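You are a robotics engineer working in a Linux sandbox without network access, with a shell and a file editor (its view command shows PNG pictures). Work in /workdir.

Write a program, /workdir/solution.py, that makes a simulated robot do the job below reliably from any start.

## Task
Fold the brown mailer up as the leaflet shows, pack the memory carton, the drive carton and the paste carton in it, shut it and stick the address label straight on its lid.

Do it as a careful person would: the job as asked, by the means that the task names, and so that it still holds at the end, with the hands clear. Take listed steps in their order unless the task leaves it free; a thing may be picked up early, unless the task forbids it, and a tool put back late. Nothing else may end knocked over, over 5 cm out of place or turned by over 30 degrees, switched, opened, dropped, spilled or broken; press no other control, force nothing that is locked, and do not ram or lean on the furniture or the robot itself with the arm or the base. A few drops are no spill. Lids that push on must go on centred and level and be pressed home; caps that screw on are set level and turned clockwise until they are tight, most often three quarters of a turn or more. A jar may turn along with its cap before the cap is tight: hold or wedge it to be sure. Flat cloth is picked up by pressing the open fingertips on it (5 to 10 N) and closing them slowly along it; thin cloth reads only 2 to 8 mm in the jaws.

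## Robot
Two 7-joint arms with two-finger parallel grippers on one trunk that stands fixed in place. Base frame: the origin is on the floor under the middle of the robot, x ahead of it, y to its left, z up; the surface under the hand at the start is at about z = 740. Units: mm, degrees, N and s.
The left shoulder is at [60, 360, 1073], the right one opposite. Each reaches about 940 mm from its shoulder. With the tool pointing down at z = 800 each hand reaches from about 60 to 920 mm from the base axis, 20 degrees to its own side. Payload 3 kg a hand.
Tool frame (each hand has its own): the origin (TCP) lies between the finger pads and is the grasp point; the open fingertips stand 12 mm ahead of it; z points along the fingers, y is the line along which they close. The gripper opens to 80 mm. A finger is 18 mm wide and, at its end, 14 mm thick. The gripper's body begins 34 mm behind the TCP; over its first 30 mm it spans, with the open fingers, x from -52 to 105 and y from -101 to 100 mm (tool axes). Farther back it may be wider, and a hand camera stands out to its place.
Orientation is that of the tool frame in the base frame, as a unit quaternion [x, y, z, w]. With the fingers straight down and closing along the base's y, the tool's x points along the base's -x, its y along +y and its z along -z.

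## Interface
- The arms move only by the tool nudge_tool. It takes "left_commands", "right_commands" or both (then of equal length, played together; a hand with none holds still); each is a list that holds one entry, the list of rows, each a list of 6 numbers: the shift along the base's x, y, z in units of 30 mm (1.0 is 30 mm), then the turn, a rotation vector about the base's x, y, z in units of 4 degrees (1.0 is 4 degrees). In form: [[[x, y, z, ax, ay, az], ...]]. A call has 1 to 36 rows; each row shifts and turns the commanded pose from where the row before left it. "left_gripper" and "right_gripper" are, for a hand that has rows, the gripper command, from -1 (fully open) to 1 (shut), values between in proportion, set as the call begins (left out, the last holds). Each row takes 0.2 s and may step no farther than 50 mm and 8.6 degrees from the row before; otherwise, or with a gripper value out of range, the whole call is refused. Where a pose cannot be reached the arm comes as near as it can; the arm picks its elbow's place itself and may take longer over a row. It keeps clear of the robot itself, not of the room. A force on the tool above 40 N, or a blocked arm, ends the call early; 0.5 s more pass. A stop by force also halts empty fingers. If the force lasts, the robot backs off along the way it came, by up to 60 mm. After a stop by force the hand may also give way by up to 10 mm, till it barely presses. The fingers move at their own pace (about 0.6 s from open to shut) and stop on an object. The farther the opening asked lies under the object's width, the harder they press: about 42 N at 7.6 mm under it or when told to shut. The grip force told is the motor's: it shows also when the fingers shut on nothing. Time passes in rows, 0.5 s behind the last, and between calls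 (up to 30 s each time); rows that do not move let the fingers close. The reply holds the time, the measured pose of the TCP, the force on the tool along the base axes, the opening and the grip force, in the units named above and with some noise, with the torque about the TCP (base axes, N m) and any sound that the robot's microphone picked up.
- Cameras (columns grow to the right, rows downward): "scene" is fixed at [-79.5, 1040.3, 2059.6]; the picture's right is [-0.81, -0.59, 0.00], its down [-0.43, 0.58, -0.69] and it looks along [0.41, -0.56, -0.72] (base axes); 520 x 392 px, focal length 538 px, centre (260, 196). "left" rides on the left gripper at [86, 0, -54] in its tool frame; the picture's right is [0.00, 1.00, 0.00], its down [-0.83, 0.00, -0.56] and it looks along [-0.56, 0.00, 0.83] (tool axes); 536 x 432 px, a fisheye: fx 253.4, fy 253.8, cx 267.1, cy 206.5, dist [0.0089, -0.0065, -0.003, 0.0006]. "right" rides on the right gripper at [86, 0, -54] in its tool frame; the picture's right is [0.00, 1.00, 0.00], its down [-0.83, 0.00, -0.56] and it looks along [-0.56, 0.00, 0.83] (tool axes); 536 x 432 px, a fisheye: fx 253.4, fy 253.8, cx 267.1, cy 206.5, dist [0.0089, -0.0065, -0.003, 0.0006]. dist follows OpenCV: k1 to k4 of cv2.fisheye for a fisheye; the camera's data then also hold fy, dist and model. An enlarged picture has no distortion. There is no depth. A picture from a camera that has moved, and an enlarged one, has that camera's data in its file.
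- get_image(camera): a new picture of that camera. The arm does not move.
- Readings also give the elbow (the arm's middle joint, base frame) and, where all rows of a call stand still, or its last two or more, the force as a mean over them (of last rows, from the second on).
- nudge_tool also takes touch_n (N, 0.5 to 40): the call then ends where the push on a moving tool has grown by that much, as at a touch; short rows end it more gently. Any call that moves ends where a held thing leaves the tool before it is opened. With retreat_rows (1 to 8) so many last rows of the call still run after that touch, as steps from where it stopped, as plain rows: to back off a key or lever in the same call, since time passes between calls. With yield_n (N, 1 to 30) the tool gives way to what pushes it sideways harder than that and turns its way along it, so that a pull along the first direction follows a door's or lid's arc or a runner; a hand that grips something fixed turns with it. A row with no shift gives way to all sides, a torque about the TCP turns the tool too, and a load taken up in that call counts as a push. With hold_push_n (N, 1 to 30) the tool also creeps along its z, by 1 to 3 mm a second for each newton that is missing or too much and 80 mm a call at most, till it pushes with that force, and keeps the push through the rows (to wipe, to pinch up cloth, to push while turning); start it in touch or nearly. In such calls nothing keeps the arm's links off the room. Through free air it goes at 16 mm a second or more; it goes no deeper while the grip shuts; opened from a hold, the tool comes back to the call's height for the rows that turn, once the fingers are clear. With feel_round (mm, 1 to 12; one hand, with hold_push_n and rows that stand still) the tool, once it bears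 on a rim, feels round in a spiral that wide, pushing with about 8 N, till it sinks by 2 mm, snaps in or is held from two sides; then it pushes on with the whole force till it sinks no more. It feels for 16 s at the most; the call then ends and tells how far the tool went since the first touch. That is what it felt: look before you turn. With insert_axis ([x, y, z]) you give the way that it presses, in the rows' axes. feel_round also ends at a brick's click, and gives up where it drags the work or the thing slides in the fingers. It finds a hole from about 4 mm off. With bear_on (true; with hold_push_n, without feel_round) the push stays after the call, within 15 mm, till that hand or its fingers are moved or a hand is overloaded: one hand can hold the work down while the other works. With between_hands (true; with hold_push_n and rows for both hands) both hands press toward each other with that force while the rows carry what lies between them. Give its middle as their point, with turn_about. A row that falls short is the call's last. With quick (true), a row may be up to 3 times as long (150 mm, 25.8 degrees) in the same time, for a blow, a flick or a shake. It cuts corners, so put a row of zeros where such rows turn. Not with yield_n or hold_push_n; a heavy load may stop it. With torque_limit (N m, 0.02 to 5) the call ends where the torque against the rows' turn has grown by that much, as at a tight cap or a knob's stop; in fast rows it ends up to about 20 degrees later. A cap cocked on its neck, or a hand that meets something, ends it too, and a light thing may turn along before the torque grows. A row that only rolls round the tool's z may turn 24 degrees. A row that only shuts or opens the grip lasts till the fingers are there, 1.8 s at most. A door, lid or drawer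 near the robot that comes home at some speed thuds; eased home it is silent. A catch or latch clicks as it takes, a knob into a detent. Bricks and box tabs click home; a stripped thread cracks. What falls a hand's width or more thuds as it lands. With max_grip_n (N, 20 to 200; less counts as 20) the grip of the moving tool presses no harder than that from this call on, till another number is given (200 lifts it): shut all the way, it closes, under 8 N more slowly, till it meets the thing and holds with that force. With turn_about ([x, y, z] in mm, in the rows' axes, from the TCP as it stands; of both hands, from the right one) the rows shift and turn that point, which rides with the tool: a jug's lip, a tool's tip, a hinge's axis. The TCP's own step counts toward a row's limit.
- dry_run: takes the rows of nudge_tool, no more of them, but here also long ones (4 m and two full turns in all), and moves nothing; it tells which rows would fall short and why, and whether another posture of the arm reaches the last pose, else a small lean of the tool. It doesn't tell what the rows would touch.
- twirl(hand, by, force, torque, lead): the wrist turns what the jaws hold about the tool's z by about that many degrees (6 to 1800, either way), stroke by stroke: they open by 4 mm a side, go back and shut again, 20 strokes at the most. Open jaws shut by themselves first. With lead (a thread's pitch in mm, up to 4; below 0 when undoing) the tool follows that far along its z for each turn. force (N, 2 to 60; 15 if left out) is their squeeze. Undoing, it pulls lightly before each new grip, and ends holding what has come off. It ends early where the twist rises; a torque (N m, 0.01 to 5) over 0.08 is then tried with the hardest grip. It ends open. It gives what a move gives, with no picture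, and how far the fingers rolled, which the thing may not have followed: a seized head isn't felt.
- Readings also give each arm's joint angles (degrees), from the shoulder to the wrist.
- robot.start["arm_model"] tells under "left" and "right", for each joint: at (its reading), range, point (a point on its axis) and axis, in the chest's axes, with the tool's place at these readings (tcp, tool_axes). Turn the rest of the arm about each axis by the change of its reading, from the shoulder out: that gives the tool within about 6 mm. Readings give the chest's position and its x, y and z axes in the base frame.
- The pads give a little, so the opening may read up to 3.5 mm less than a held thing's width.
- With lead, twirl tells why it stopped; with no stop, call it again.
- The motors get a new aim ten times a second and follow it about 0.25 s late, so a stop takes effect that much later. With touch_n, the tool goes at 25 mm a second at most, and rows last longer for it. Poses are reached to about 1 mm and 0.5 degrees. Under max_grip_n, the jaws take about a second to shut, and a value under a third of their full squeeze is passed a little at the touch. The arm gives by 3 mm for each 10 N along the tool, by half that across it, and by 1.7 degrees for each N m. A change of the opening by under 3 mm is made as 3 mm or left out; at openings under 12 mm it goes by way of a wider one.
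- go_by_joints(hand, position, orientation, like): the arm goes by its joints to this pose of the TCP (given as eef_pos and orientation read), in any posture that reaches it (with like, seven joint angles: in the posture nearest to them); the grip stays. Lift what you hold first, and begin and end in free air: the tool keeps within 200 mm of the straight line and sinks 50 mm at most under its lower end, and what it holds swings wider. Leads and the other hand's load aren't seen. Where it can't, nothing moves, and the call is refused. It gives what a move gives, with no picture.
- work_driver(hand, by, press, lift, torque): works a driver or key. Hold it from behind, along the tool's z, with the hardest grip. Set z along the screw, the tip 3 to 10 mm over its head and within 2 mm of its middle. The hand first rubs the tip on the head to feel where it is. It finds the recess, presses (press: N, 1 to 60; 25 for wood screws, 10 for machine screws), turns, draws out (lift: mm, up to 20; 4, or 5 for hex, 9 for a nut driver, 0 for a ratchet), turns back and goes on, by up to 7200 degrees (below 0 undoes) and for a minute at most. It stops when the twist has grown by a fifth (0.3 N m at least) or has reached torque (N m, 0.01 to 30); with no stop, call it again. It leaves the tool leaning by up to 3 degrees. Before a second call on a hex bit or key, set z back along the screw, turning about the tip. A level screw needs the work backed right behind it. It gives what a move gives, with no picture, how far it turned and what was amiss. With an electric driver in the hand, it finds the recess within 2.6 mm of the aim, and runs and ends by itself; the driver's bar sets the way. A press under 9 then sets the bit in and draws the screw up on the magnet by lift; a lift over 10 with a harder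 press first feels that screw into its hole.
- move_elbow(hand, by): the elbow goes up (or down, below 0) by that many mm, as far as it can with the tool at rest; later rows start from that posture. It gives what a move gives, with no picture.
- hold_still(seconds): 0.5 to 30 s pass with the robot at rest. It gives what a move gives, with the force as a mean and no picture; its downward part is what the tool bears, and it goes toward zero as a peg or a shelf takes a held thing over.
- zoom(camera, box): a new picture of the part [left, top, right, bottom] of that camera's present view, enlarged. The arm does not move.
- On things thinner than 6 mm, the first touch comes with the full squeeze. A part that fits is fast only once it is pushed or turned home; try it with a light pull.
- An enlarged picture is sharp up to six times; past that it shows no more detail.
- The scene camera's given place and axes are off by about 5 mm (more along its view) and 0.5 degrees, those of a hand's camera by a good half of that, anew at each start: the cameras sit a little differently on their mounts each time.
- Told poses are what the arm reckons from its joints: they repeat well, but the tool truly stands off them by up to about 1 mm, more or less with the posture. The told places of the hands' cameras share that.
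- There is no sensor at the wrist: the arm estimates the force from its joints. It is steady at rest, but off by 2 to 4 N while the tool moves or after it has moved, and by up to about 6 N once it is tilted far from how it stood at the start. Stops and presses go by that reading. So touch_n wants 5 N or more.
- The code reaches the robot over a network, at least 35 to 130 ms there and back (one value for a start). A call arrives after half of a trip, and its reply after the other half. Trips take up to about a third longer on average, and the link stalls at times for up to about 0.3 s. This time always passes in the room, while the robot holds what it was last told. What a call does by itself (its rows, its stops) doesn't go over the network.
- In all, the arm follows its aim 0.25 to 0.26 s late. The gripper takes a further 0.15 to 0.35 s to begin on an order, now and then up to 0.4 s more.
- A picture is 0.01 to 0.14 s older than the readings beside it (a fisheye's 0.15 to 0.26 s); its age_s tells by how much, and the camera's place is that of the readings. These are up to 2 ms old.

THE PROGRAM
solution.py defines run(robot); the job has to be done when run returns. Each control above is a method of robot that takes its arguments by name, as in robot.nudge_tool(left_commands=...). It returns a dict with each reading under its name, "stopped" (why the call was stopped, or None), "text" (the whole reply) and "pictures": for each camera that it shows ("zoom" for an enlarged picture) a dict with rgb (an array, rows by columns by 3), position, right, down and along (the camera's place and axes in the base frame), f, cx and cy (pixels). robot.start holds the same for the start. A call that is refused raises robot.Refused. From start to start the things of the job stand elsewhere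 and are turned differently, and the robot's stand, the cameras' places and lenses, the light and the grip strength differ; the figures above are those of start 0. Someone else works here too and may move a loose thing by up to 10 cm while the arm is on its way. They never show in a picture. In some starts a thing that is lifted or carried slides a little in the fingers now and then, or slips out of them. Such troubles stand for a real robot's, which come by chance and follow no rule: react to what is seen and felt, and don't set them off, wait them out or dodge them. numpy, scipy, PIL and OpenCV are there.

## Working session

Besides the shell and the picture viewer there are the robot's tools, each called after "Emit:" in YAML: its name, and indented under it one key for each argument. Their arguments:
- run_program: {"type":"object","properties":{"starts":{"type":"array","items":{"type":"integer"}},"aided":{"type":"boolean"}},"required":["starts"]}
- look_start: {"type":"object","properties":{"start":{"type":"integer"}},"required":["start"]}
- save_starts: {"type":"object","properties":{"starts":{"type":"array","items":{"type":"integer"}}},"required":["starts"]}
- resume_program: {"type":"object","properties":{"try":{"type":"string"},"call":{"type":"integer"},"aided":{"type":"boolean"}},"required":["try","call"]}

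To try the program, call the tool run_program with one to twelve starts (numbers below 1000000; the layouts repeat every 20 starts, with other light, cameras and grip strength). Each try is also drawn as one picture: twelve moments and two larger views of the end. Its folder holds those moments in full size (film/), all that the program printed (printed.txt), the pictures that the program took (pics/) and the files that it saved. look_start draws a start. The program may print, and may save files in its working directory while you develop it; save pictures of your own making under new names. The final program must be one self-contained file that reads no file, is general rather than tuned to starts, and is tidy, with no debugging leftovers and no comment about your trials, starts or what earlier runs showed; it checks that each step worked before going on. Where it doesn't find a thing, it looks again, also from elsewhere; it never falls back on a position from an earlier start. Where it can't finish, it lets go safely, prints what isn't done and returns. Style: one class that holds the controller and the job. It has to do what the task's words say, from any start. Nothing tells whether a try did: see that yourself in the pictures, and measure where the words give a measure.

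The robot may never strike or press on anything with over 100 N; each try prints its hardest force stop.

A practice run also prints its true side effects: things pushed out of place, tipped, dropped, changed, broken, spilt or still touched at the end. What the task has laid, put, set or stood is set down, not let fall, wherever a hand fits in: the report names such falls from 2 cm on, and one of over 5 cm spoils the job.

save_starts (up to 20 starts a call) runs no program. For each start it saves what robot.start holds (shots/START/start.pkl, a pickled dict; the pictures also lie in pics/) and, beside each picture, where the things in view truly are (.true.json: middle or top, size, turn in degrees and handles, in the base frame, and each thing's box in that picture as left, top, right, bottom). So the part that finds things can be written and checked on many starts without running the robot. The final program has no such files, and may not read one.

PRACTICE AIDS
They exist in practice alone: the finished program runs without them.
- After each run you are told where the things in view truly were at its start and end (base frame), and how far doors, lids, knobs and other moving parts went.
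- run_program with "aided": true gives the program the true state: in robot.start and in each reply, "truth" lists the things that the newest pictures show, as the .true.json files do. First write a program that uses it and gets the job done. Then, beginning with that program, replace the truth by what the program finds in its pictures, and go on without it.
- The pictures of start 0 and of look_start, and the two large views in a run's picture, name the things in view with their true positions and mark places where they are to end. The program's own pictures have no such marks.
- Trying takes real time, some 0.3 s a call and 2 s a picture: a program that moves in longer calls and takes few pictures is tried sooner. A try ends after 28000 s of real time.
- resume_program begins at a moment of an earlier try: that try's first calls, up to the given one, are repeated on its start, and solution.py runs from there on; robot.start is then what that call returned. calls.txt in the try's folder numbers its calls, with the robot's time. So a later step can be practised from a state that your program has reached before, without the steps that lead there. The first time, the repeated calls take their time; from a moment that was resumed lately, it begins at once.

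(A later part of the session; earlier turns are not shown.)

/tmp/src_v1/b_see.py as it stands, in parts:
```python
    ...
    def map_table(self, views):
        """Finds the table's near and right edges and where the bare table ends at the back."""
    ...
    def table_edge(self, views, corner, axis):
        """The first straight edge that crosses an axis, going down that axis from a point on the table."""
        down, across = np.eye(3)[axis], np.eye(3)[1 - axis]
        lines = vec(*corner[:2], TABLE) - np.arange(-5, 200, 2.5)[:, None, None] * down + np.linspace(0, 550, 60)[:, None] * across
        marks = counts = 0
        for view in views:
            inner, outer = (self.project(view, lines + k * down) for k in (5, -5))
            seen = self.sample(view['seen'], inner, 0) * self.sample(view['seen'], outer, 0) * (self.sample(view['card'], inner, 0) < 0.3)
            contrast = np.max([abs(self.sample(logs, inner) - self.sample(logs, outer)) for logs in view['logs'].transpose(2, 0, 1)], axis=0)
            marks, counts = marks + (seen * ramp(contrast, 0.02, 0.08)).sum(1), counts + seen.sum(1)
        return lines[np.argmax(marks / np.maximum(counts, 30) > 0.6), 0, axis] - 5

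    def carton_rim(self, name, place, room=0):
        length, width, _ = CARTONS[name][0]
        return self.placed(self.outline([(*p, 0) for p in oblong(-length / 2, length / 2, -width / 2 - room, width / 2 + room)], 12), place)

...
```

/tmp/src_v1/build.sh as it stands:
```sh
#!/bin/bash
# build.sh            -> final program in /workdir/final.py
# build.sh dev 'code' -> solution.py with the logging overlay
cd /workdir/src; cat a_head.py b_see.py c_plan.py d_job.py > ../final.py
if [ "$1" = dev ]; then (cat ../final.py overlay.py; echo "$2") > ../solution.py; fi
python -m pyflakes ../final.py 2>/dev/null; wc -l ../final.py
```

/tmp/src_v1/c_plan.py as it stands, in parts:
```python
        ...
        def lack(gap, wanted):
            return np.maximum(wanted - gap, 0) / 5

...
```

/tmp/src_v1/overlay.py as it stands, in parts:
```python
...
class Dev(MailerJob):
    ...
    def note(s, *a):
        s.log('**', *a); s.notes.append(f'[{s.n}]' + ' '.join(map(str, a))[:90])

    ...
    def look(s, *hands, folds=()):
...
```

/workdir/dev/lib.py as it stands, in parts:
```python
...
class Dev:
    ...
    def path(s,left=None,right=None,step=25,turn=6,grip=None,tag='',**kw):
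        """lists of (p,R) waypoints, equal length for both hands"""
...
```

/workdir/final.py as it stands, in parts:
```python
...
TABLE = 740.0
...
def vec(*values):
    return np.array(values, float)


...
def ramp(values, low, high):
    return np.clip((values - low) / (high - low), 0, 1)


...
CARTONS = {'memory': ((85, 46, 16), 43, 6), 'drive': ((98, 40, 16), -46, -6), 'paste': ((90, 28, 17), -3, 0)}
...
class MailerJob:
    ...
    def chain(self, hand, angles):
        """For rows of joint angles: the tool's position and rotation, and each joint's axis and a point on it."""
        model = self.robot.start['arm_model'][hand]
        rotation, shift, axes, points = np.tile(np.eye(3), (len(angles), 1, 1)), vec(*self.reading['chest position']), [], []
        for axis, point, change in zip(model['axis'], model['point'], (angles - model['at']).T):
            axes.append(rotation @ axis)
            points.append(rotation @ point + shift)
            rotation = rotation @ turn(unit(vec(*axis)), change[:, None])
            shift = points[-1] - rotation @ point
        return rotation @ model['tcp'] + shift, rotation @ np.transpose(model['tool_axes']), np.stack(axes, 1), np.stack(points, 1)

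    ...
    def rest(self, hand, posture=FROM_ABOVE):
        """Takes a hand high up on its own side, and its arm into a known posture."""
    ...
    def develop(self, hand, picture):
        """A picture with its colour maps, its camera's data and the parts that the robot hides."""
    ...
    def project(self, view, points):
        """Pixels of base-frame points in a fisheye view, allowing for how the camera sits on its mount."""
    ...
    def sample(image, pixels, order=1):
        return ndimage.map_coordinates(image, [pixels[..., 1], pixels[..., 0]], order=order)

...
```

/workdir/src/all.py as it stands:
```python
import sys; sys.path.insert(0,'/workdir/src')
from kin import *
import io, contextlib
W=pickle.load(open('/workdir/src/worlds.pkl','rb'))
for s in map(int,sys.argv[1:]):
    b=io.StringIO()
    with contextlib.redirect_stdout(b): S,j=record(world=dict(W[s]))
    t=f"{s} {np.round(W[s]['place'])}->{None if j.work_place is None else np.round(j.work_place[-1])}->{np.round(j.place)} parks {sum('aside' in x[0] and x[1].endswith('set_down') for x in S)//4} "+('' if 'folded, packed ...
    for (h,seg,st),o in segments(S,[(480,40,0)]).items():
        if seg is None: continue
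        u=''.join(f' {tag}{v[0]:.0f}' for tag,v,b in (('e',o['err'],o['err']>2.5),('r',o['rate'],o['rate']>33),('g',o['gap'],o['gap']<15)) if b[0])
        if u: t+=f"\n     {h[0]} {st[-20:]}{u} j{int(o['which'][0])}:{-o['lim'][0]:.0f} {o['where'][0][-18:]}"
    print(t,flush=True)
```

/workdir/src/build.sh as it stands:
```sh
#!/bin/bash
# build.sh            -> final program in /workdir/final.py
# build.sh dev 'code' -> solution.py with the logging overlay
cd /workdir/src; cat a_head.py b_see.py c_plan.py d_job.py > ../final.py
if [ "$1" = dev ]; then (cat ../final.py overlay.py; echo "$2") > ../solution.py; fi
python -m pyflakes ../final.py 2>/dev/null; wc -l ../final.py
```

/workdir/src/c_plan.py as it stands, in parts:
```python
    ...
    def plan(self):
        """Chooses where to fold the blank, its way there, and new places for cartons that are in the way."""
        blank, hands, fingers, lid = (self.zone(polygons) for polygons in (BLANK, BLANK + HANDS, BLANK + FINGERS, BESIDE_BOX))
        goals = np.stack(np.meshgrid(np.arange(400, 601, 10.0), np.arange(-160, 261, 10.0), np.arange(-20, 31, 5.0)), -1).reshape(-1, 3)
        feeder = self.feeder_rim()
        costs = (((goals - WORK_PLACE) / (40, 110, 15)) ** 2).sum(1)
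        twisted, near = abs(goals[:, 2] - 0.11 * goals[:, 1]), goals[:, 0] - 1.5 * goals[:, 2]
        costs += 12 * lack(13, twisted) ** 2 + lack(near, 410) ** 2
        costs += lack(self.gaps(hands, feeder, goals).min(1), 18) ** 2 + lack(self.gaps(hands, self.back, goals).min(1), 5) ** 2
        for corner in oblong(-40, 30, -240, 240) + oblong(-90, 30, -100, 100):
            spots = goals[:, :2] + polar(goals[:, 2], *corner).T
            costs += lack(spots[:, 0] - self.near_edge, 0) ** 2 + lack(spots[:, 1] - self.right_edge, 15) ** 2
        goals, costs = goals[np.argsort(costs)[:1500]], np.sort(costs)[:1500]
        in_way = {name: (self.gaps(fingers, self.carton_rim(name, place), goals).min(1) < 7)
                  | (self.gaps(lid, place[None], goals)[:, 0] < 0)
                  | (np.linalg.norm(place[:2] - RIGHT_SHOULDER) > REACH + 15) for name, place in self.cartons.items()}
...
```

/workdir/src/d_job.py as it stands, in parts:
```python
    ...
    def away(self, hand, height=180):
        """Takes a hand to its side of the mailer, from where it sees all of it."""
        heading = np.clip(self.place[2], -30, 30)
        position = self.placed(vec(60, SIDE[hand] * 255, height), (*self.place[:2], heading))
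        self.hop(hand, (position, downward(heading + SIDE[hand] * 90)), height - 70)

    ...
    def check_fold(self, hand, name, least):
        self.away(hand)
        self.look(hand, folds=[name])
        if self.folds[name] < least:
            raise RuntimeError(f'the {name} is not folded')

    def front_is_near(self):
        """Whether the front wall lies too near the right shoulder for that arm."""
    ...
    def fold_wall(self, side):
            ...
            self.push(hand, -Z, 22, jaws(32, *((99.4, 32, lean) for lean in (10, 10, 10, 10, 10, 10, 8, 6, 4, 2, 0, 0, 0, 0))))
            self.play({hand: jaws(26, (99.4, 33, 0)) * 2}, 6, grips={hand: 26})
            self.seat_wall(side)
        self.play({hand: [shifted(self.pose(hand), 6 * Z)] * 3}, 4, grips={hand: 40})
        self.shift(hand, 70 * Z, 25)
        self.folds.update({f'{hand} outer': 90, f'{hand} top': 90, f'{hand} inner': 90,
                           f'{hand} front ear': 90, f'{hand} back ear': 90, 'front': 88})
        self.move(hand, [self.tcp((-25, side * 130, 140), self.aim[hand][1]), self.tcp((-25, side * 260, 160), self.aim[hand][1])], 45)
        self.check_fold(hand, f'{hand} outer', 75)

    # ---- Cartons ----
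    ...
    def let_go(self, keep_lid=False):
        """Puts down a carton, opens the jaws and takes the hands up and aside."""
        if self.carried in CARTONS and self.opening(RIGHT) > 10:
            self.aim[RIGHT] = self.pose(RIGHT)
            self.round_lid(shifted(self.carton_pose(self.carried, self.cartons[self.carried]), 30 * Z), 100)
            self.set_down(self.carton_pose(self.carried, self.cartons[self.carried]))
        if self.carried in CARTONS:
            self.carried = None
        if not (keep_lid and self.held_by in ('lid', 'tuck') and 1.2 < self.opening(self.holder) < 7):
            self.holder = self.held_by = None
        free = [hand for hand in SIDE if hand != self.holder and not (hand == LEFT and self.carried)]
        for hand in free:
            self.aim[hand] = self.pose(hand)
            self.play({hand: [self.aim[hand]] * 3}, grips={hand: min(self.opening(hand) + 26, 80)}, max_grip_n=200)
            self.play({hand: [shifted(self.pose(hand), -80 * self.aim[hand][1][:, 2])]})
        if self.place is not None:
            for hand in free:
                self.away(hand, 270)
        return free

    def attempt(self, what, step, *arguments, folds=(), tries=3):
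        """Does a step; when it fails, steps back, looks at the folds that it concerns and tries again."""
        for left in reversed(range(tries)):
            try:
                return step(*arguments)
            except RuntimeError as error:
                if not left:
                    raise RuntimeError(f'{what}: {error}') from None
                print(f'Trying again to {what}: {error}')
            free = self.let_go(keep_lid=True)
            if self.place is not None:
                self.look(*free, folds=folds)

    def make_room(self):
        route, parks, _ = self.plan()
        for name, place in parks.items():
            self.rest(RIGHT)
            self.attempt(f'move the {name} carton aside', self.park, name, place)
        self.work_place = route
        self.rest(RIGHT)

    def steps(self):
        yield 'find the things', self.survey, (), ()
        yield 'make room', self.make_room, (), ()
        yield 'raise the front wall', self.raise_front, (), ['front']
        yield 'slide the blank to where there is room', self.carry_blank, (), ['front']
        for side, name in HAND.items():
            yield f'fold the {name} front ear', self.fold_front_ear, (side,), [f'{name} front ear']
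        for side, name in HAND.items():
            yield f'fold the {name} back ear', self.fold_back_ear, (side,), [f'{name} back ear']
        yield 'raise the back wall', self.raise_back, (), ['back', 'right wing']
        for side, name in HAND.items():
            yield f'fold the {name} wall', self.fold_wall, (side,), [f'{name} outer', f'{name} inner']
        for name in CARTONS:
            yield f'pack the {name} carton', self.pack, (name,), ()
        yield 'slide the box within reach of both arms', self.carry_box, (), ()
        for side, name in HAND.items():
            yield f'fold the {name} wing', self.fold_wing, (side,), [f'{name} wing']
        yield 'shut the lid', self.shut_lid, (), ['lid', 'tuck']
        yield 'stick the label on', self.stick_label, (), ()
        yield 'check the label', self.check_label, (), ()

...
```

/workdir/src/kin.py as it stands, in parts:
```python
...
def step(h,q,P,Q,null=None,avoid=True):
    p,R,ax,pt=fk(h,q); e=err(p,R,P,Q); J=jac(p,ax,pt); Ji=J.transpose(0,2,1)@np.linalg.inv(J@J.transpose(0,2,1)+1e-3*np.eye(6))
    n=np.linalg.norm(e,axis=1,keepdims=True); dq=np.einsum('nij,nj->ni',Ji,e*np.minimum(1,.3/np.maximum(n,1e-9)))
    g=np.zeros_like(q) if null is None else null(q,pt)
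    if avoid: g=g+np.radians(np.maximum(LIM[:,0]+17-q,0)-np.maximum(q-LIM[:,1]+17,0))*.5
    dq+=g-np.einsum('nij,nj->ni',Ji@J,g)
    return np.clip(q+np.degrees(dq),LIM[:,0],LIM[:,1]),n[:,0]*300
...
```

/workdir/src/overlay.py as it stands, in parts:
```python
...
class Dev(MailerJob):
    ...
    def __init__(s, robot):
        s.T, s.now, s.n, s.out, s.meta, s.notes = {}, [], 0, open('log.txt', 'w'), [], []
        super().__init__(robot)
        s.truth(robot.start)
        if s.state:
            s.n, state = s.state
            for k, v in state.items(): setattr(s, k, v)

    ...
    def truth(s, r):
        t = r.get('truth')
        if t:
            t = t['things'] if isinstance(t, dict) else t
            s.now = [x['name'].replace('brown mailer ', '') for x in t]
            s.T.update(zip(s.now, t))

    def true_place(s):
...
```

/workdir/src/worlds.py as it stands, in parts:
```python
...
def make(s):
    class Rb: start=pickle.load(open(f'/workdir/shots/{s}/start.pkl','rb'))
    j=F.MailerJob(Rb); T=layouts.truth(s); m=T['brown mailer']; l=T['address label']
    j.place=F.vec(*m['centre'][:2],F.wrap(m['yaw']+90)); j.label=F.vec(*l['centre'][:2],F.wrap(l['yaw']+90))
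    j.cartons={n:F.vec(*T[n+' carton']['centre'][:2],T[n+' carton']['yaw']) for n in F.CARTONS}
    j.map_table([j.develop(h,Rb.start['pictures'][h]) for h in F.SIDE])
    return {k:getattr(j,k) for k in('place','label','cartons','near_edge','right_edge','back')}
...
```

View /tmp/plan.png

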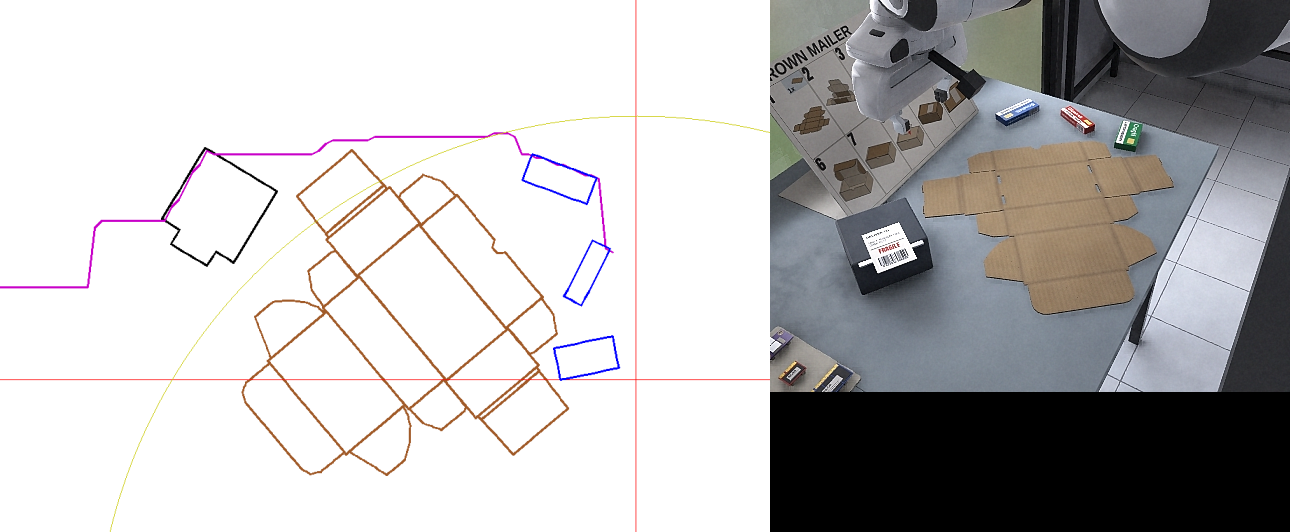

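```bash
cd /workdir && cat > src/replay.py <<'E'
import sys; sys.path[:0]=['/workdir','/workdir/dev']
import final as F, numpy as np, pickle, glob
from PIL import Image
np.set_printoptions(precision=2,suppress=True,linewidth=200)
def load(run):
    d=glob.glob(f'/workdir/runs/{run}*')[0]; M=pickle.load(open(d+'/meta.pkl','rb'))
    class Rb: start=pickle.load(open('/workdir/shots/14/start.pkl','rb'))
    j=F.MailerJob(Rb)
    def view(m):
        j.reading.update(m['reading']); j.mounts=dict(m['mounts']); j.place=m['place']; j.folds=dict(m['folds'])
        return j.develop(m['hand'],{**m['picture'],'rgb':np.array(Image.open(f"{d}/v{m['n']:03d}.png"))})
    return d,M,j,view
E
python - <<'E'
import sys; sys.path.insert(0,'/workdir/src')
from replay import *
from final import *
d,M,j,view=load('073_start113'); print([(m['n'],m['hand']) for m in M[:8]])
V=[view(m) for m in M[:6]]; st=pickle.load(open(sorted(glob.glob(d+'/state*'))[1],'rb'))[1]; j.__dict__.update(st)
corner=vec(457+5,-335); axis=0
down, across = np.eye(3)[axis], np.eye(3)[1 - axis]
lines = vec(*corner[:2], TABLE) - np.arange(-5, 200, 2.5)[:, None, None] * down + np.linspace(0, 550, 60)[:, None] * across
marks=counts=0
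for v in V:
    inner, outer = (j.project(v, lines + k * down) for k in (5, -5))
    seen = j.sample(v['seen'], inner, 0) * j.sample(v['seen'], outer, 0) * (j.sample(v['card'], inner, 0) < 0.3)
    contrast = np.max([abs(j.sample(l, inner) - j.sample(l, outer)) for l in v['logs'].transpose(2, 0, 1)], axis=0)
    marks, counts = marks + (seen * ramp(contrast, 0.02, 0.08)).sum(1), counts + seen.sum(1)
print([(int(a),round(float(b),2),int(c)) for a,b,c in zip(lines[:,0,0],marks/np.maximum(counts,30),counts)][::3])
ims=[Image.open(f"{d}/v{m['n']:03d}.png").resize((402,324)) for m in M[:6]]
O=Image.new('RGB',(1206,648))
for k,i in enumerate(ims): O.paste(i,((k//2)*402,(k%2)*324))
O.save('/tmp/z.png')
E
```

```text
[(3, 'left'), (5, 'right'), (8, 'left'), (10, 'right'), (13, 'left'), (15, 'right'), (24, 'left'), (26, 'right')]
[(467, 0.76, 98), (459, 0.87, 85), (452, 0.86, 76), (444, 0.79, 67), (437, 0.58, 65), (429, 0.28, 59), (422, 0.23, 56), (414, 0.1, 53), (407, 0.22, 65), (399, 0.25, 80), (392, 0.2, 105), (384, 0.19, 129), (377, 0.15, 161), (369, 0.1, 173), (362, 0.07, 182), (354, 0.09, 191), (347, 0.08, 200), (339, 0.1, 220), (332, 0.08, 233), (324, 0.08, 257), (317, 0.58, 281), (309, 0.95, 291), (302, 0.57, 292), (294, 0.37, 289), (287, 0.25, 290), (279, 0.38, 288), (272, 0.42, 288), (264, 0.44, 288)]
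```

View /tmp/z.png

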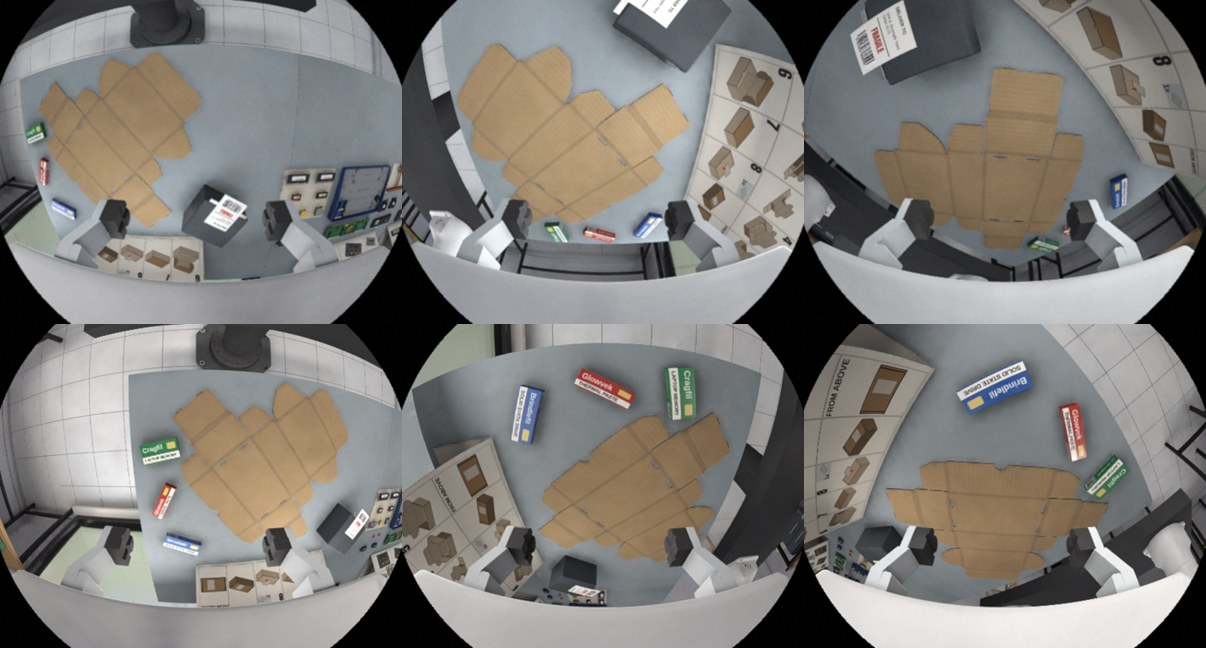

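```bash
cd /workdir && python - <<'E'
p='src/b_see.py'; s=open(p).read()
a=s.index("        marks = counts = 0\n"); b=s.index("    def carton_rim")
s=s[:a]+'''        marks = counts = shown = 0
        for view in views:
            inner, outer = (self.project(view, lines + k * down) for k in (5, -5))
            seen = self.sample(view['seen'], inner, 0) * self.sample(view['seen'], outer, 0)
            things = np.max([view[name] for name in CARTONS], axis=0)
            bare = seen * (self.sample(np.maximum(view['card'], things), inner, 0) < 0.3) * (self.sample(things, outer, 0) < 0.3)
            contrast = np.max([abs(self.sample(logs, inner) - self.sample(logs, outer)) for logs in view['logs'].transpose(2, 0, 1)], axis=0)
            marks, counts, shown = marks + (bare * ramp(contrast, 0.02, 0.08)).sum(1), counts + bare.sum(1), shown + seen.sum(1)
        return lines[np.argmax(marks / np.maximum(counts, 0.4 * shown + 10) > 0.6), 0, axis] - 5

'''+s[b:]
open(p,'w').write(s)
E
src/build.sh; python - <<'E'
import sys; sys.path.insert(0,'/workdir/src')
from replay import *
W=pickle.load(open('/workdir/src/worlds.pkl','rb'))
import worlds
for s in (100,103,104,107,108,113,118,119):
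    d,M,j,view=load(f'073_start{s}'); V=[view(m) for m in M[:6]]; st=pickle.load(open(sorted(glob.glob(d+'/state*'))[1],'rb'))[1]; j.__dict__.update(st)
    j.map_table(V); print(s,round(st['near_edge']),round(j.near_edge),round(st['right_edge']),round(j.right_edge))
    W[s%20]={k:getattr(j,k) for k in W[0]}
for s in range(20):
    w=worlds.make(s); print(s,round(W[s]['near_edge']),round(w['near_edge']),round(W[s]['right_edge']),round(w['right_edge']),end=' | ')
pickle.dump(W,open('/workdir/src/worlds.pkl','wb'))
E
python /tmp/draw.py 13
```

```text
1543 ../final.py
100 312 312 -258 -258
103 261 261 -309 -309
104 359 359 -308 -308
107 412 412 -259 -259
108 260 260 -410 -410
113 457 310 -359 -359
118 261 261 -210 -210
119 358 358 -359 -359
0 312 397 -258 -258 | 1 312 312 -263 -263 | 2 363 363 -358 -358 | 3 261 285 -309 -310 | 4 359 360 -308 -312 | 5 263 263 -310 -310 | 6 357 359 -362 -362 | 7 412 406 -259 -259 | 8 260 260 -410 -405 | 9 325 325 -261 -261 | 10 311 311 -313 -313 | 11 337 337 -309 -309 | 12 325 325 -262 -262 | 13 310 312 -359 -357 | 14 381 381 -313 -313 | 15 315 317 -306 -306 | 16 385 352 -258 -258 | 17 313 313 -413 -413 | 18 261 304 -210 -212 | 19 358 422 -359 -358 | [470. -30.   0.] 3.7955836776859506 {'memory': array([ 390., -300.,  120.])}
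```

View /tmp/plan.png

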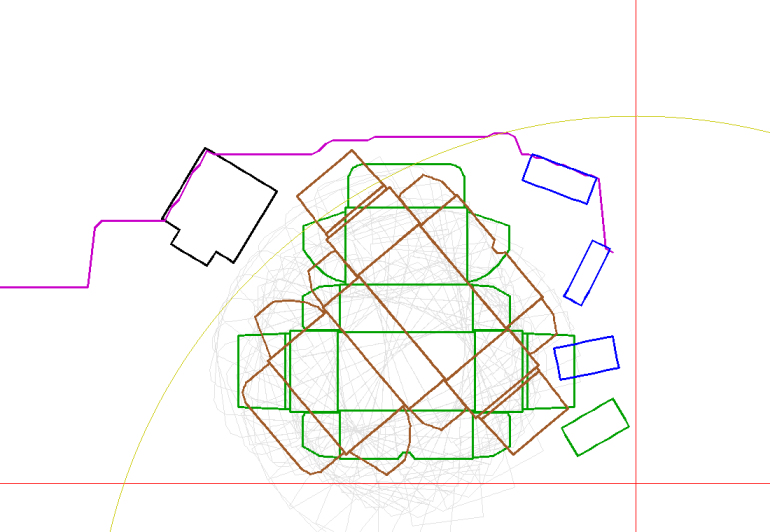

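```bash
cd /workdir && (python src/all.py 0 1 2 3 4 5 6 7 8 9 > /tmp/a1.txt 2>&1 & python src/all.py 10 11 12 13 14 15 16 17 18 19 > /tmp/a2.txt 2>&1; wait); cat /tmp/a1.txt /tmp/a2.txt
```

```text
0 [460. 103.   4.]->[470.  20.   0.]->[500.  10.   5.] parks 2 
1 [388. 141.  -3.]->[430.  90.  10.]->[500.  10.   5.] parks 1 
2 [508.  29. -12.]->[470.  10.  -5.]->[500.  10.   5.] parks 0 
3 [384.  80. -30.]->[420.  10.  10.]->[490.  10.   5.] parks 2 
4 [517. 129.  -4.]->[480.  40.  -0.]->[500.  10.   5.] parks 1 
5 [457.   1.  23.]->[440.  10.  15.]->[500.  10.   5.] parks 1 
     l fold the left wall e16 j7:0 fold_wall
6 [476. -10.  22.]->[460.  50.   0.]->[500.  10.   5.] parks 0 
7 [536. 128.   3.]->[510. 140.   5.]->[500.  10.   5.] parks 1 
8 [ 343. -109.   -1.]->[430. -90.   5.]->[500. -60.   5.] parks 2 
9 [430. 127.  28.]->[430.  50.   5.]->[500.  10.   5.] parks 3 
10 [411.  53.  18.]->[430.  30.  10.]->[500.   0.   5.] parks 0 
11 [428.  93.  10.]->[490.  40.   0.]->[500.  10.   5.] parks 0 
12 [427. 105.   1.]->[420. 100.   0.]->[500.  10.   5.] parks 0 
13 [568. -67. 130.]->[470. -30.   0.]->[500.  10.   5.] parks 1 
14 [451.  35.   8.]->[470.  -0.   5.]->[500. -20.   5.] parks 1 
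15 [480.  71.  -2.]->[440.  50.  15.]->[500.   0.   5.] parks 0 
16 [463.  51.  11.]->[490.  50.   5.]->[500.  10.   5.] parks 0 
17 [495. -38.  12.]->[440. -20.  10.]->[500. -10.   5.] parks 0 
18 [388. 241.   2.]->[400. 110.  -5.]->[470.  20.   0.] parks 3 
19 [566.  58. -14.]->[490.  70.   5.]->[500.  10.   5.] parks 0 
```

```bash
cd /workdir && python - <<'E'
p='src/c_plan.py'; s=open(p).read()
s=s.replace("abs(goals[:, 2] - 0.11 * goals[:, 1])","abs(goals[:, 2] - 0.06 * goals[:, 1])").replace("12 * lack(13, twisted)","12 * lack(10, twisted)")
open(p,'w').write(s)
p='src/d_job.py'; s=open(p).read()
s=s.replace("self.held_by in ('lid', 'tuck') and","self.held_by == 'lid' and")
s=s.replace('''        if self.place is not None:
            for hand in free:
                self.away(hand, 270)
        return free
''','''        for hand in free:
            self.rest(hand)
        return free

    def recover(self, folds):
        free = self.let_go(keep_lid=True)
        if self.place is not None:
            for hand in free:
                self.away(hand, 230)
            self.look(*free, folds=folds)
''')
a=s.index("        for left in reversed(range(tries)):"); b=s.index("    def make_room")
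s=s[:a]+'''        for count in range(1, tries + 1):
            try:
                if count > 1:
                    self.recover(folds)
                return step(*arguments)
            except RuntimeError as error:
                if count == tries:
                    raise RuntimeError(f'{what}: {error}') from None
                print(f'Trying again to {what}: {error}')

'''+s[b:]
s=s.replace("(side,), [f'{name} outer', f'{name} inner']","(side,), ()")
s=s.replace('''        self.check_fold(hand, f'{hand} outer', 75)
''','''        self.away(hand)
        self.look(hand, folds=[f'{hand} outer'])
        if self.folds[f'{hand} outer'] < 75:
            self.folds.update({f'{hand} outer': 50, f'{hand} top': 45, f'{hand} inner': 45})
            raise RuntimeError(f'the {hand} wall has not latched')
''')
open(p,'w').write(s)
p='src/overlay.py'; s=open(p).read()
s=s.replace("            s.T.update(zip(s.now, t))\n","""            for n, x in zip(s.now, t):
                if n in s.T and (n == 'brown mailer' or 'carton' in n or 'label' in n) and hasattr(s, 'carried'):
                    d = vec(*x['centre']) - s.T[n]['centre']
                    if np.linalg.norm(d) > 15 and not (s.carried and s.carried in n) and not (s.held_by in ('front', 'wall')) and not ('carton' in n and s.folds['left wing'] > 60):
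                        s.note('JUMP', n, d)
            s.T.update(zip(s.now, t))
""")
s=s.replace("        s.T, s.now,","        robot.start.setdefault('arm_model', ARM)\n        s.T, s.now,")
open(p,'w').write(s)
import pickle
am=pickle.load(open('shots/14/start.pkl','rb'))['arm_model']
open('src/overlay.py','a').write(f"\nARM = { {h:am[h] for h in ('left','right')} !r}\n")
E
src/build.sh dev 'Dev.override=True'; python src/all.py 5 15 1 3; python -m py_compile solution.py
```

```text
1552 ../final.py
5 [457.   1.  23.]->[440. -10.  10.]->[500.  10.   5.] parks 2 
15 [480.  71.  -2.]->[470.  30.   0.]->[500.   0.   5.] parks 2 
1 [388. 141.  -3.]->[450.  70.  -5.]->[500.  10.   5.] parks 1 
3 [384.  80. -30.]->[420.  10.  10.]->[490.  10.   5.] parks 2 
```

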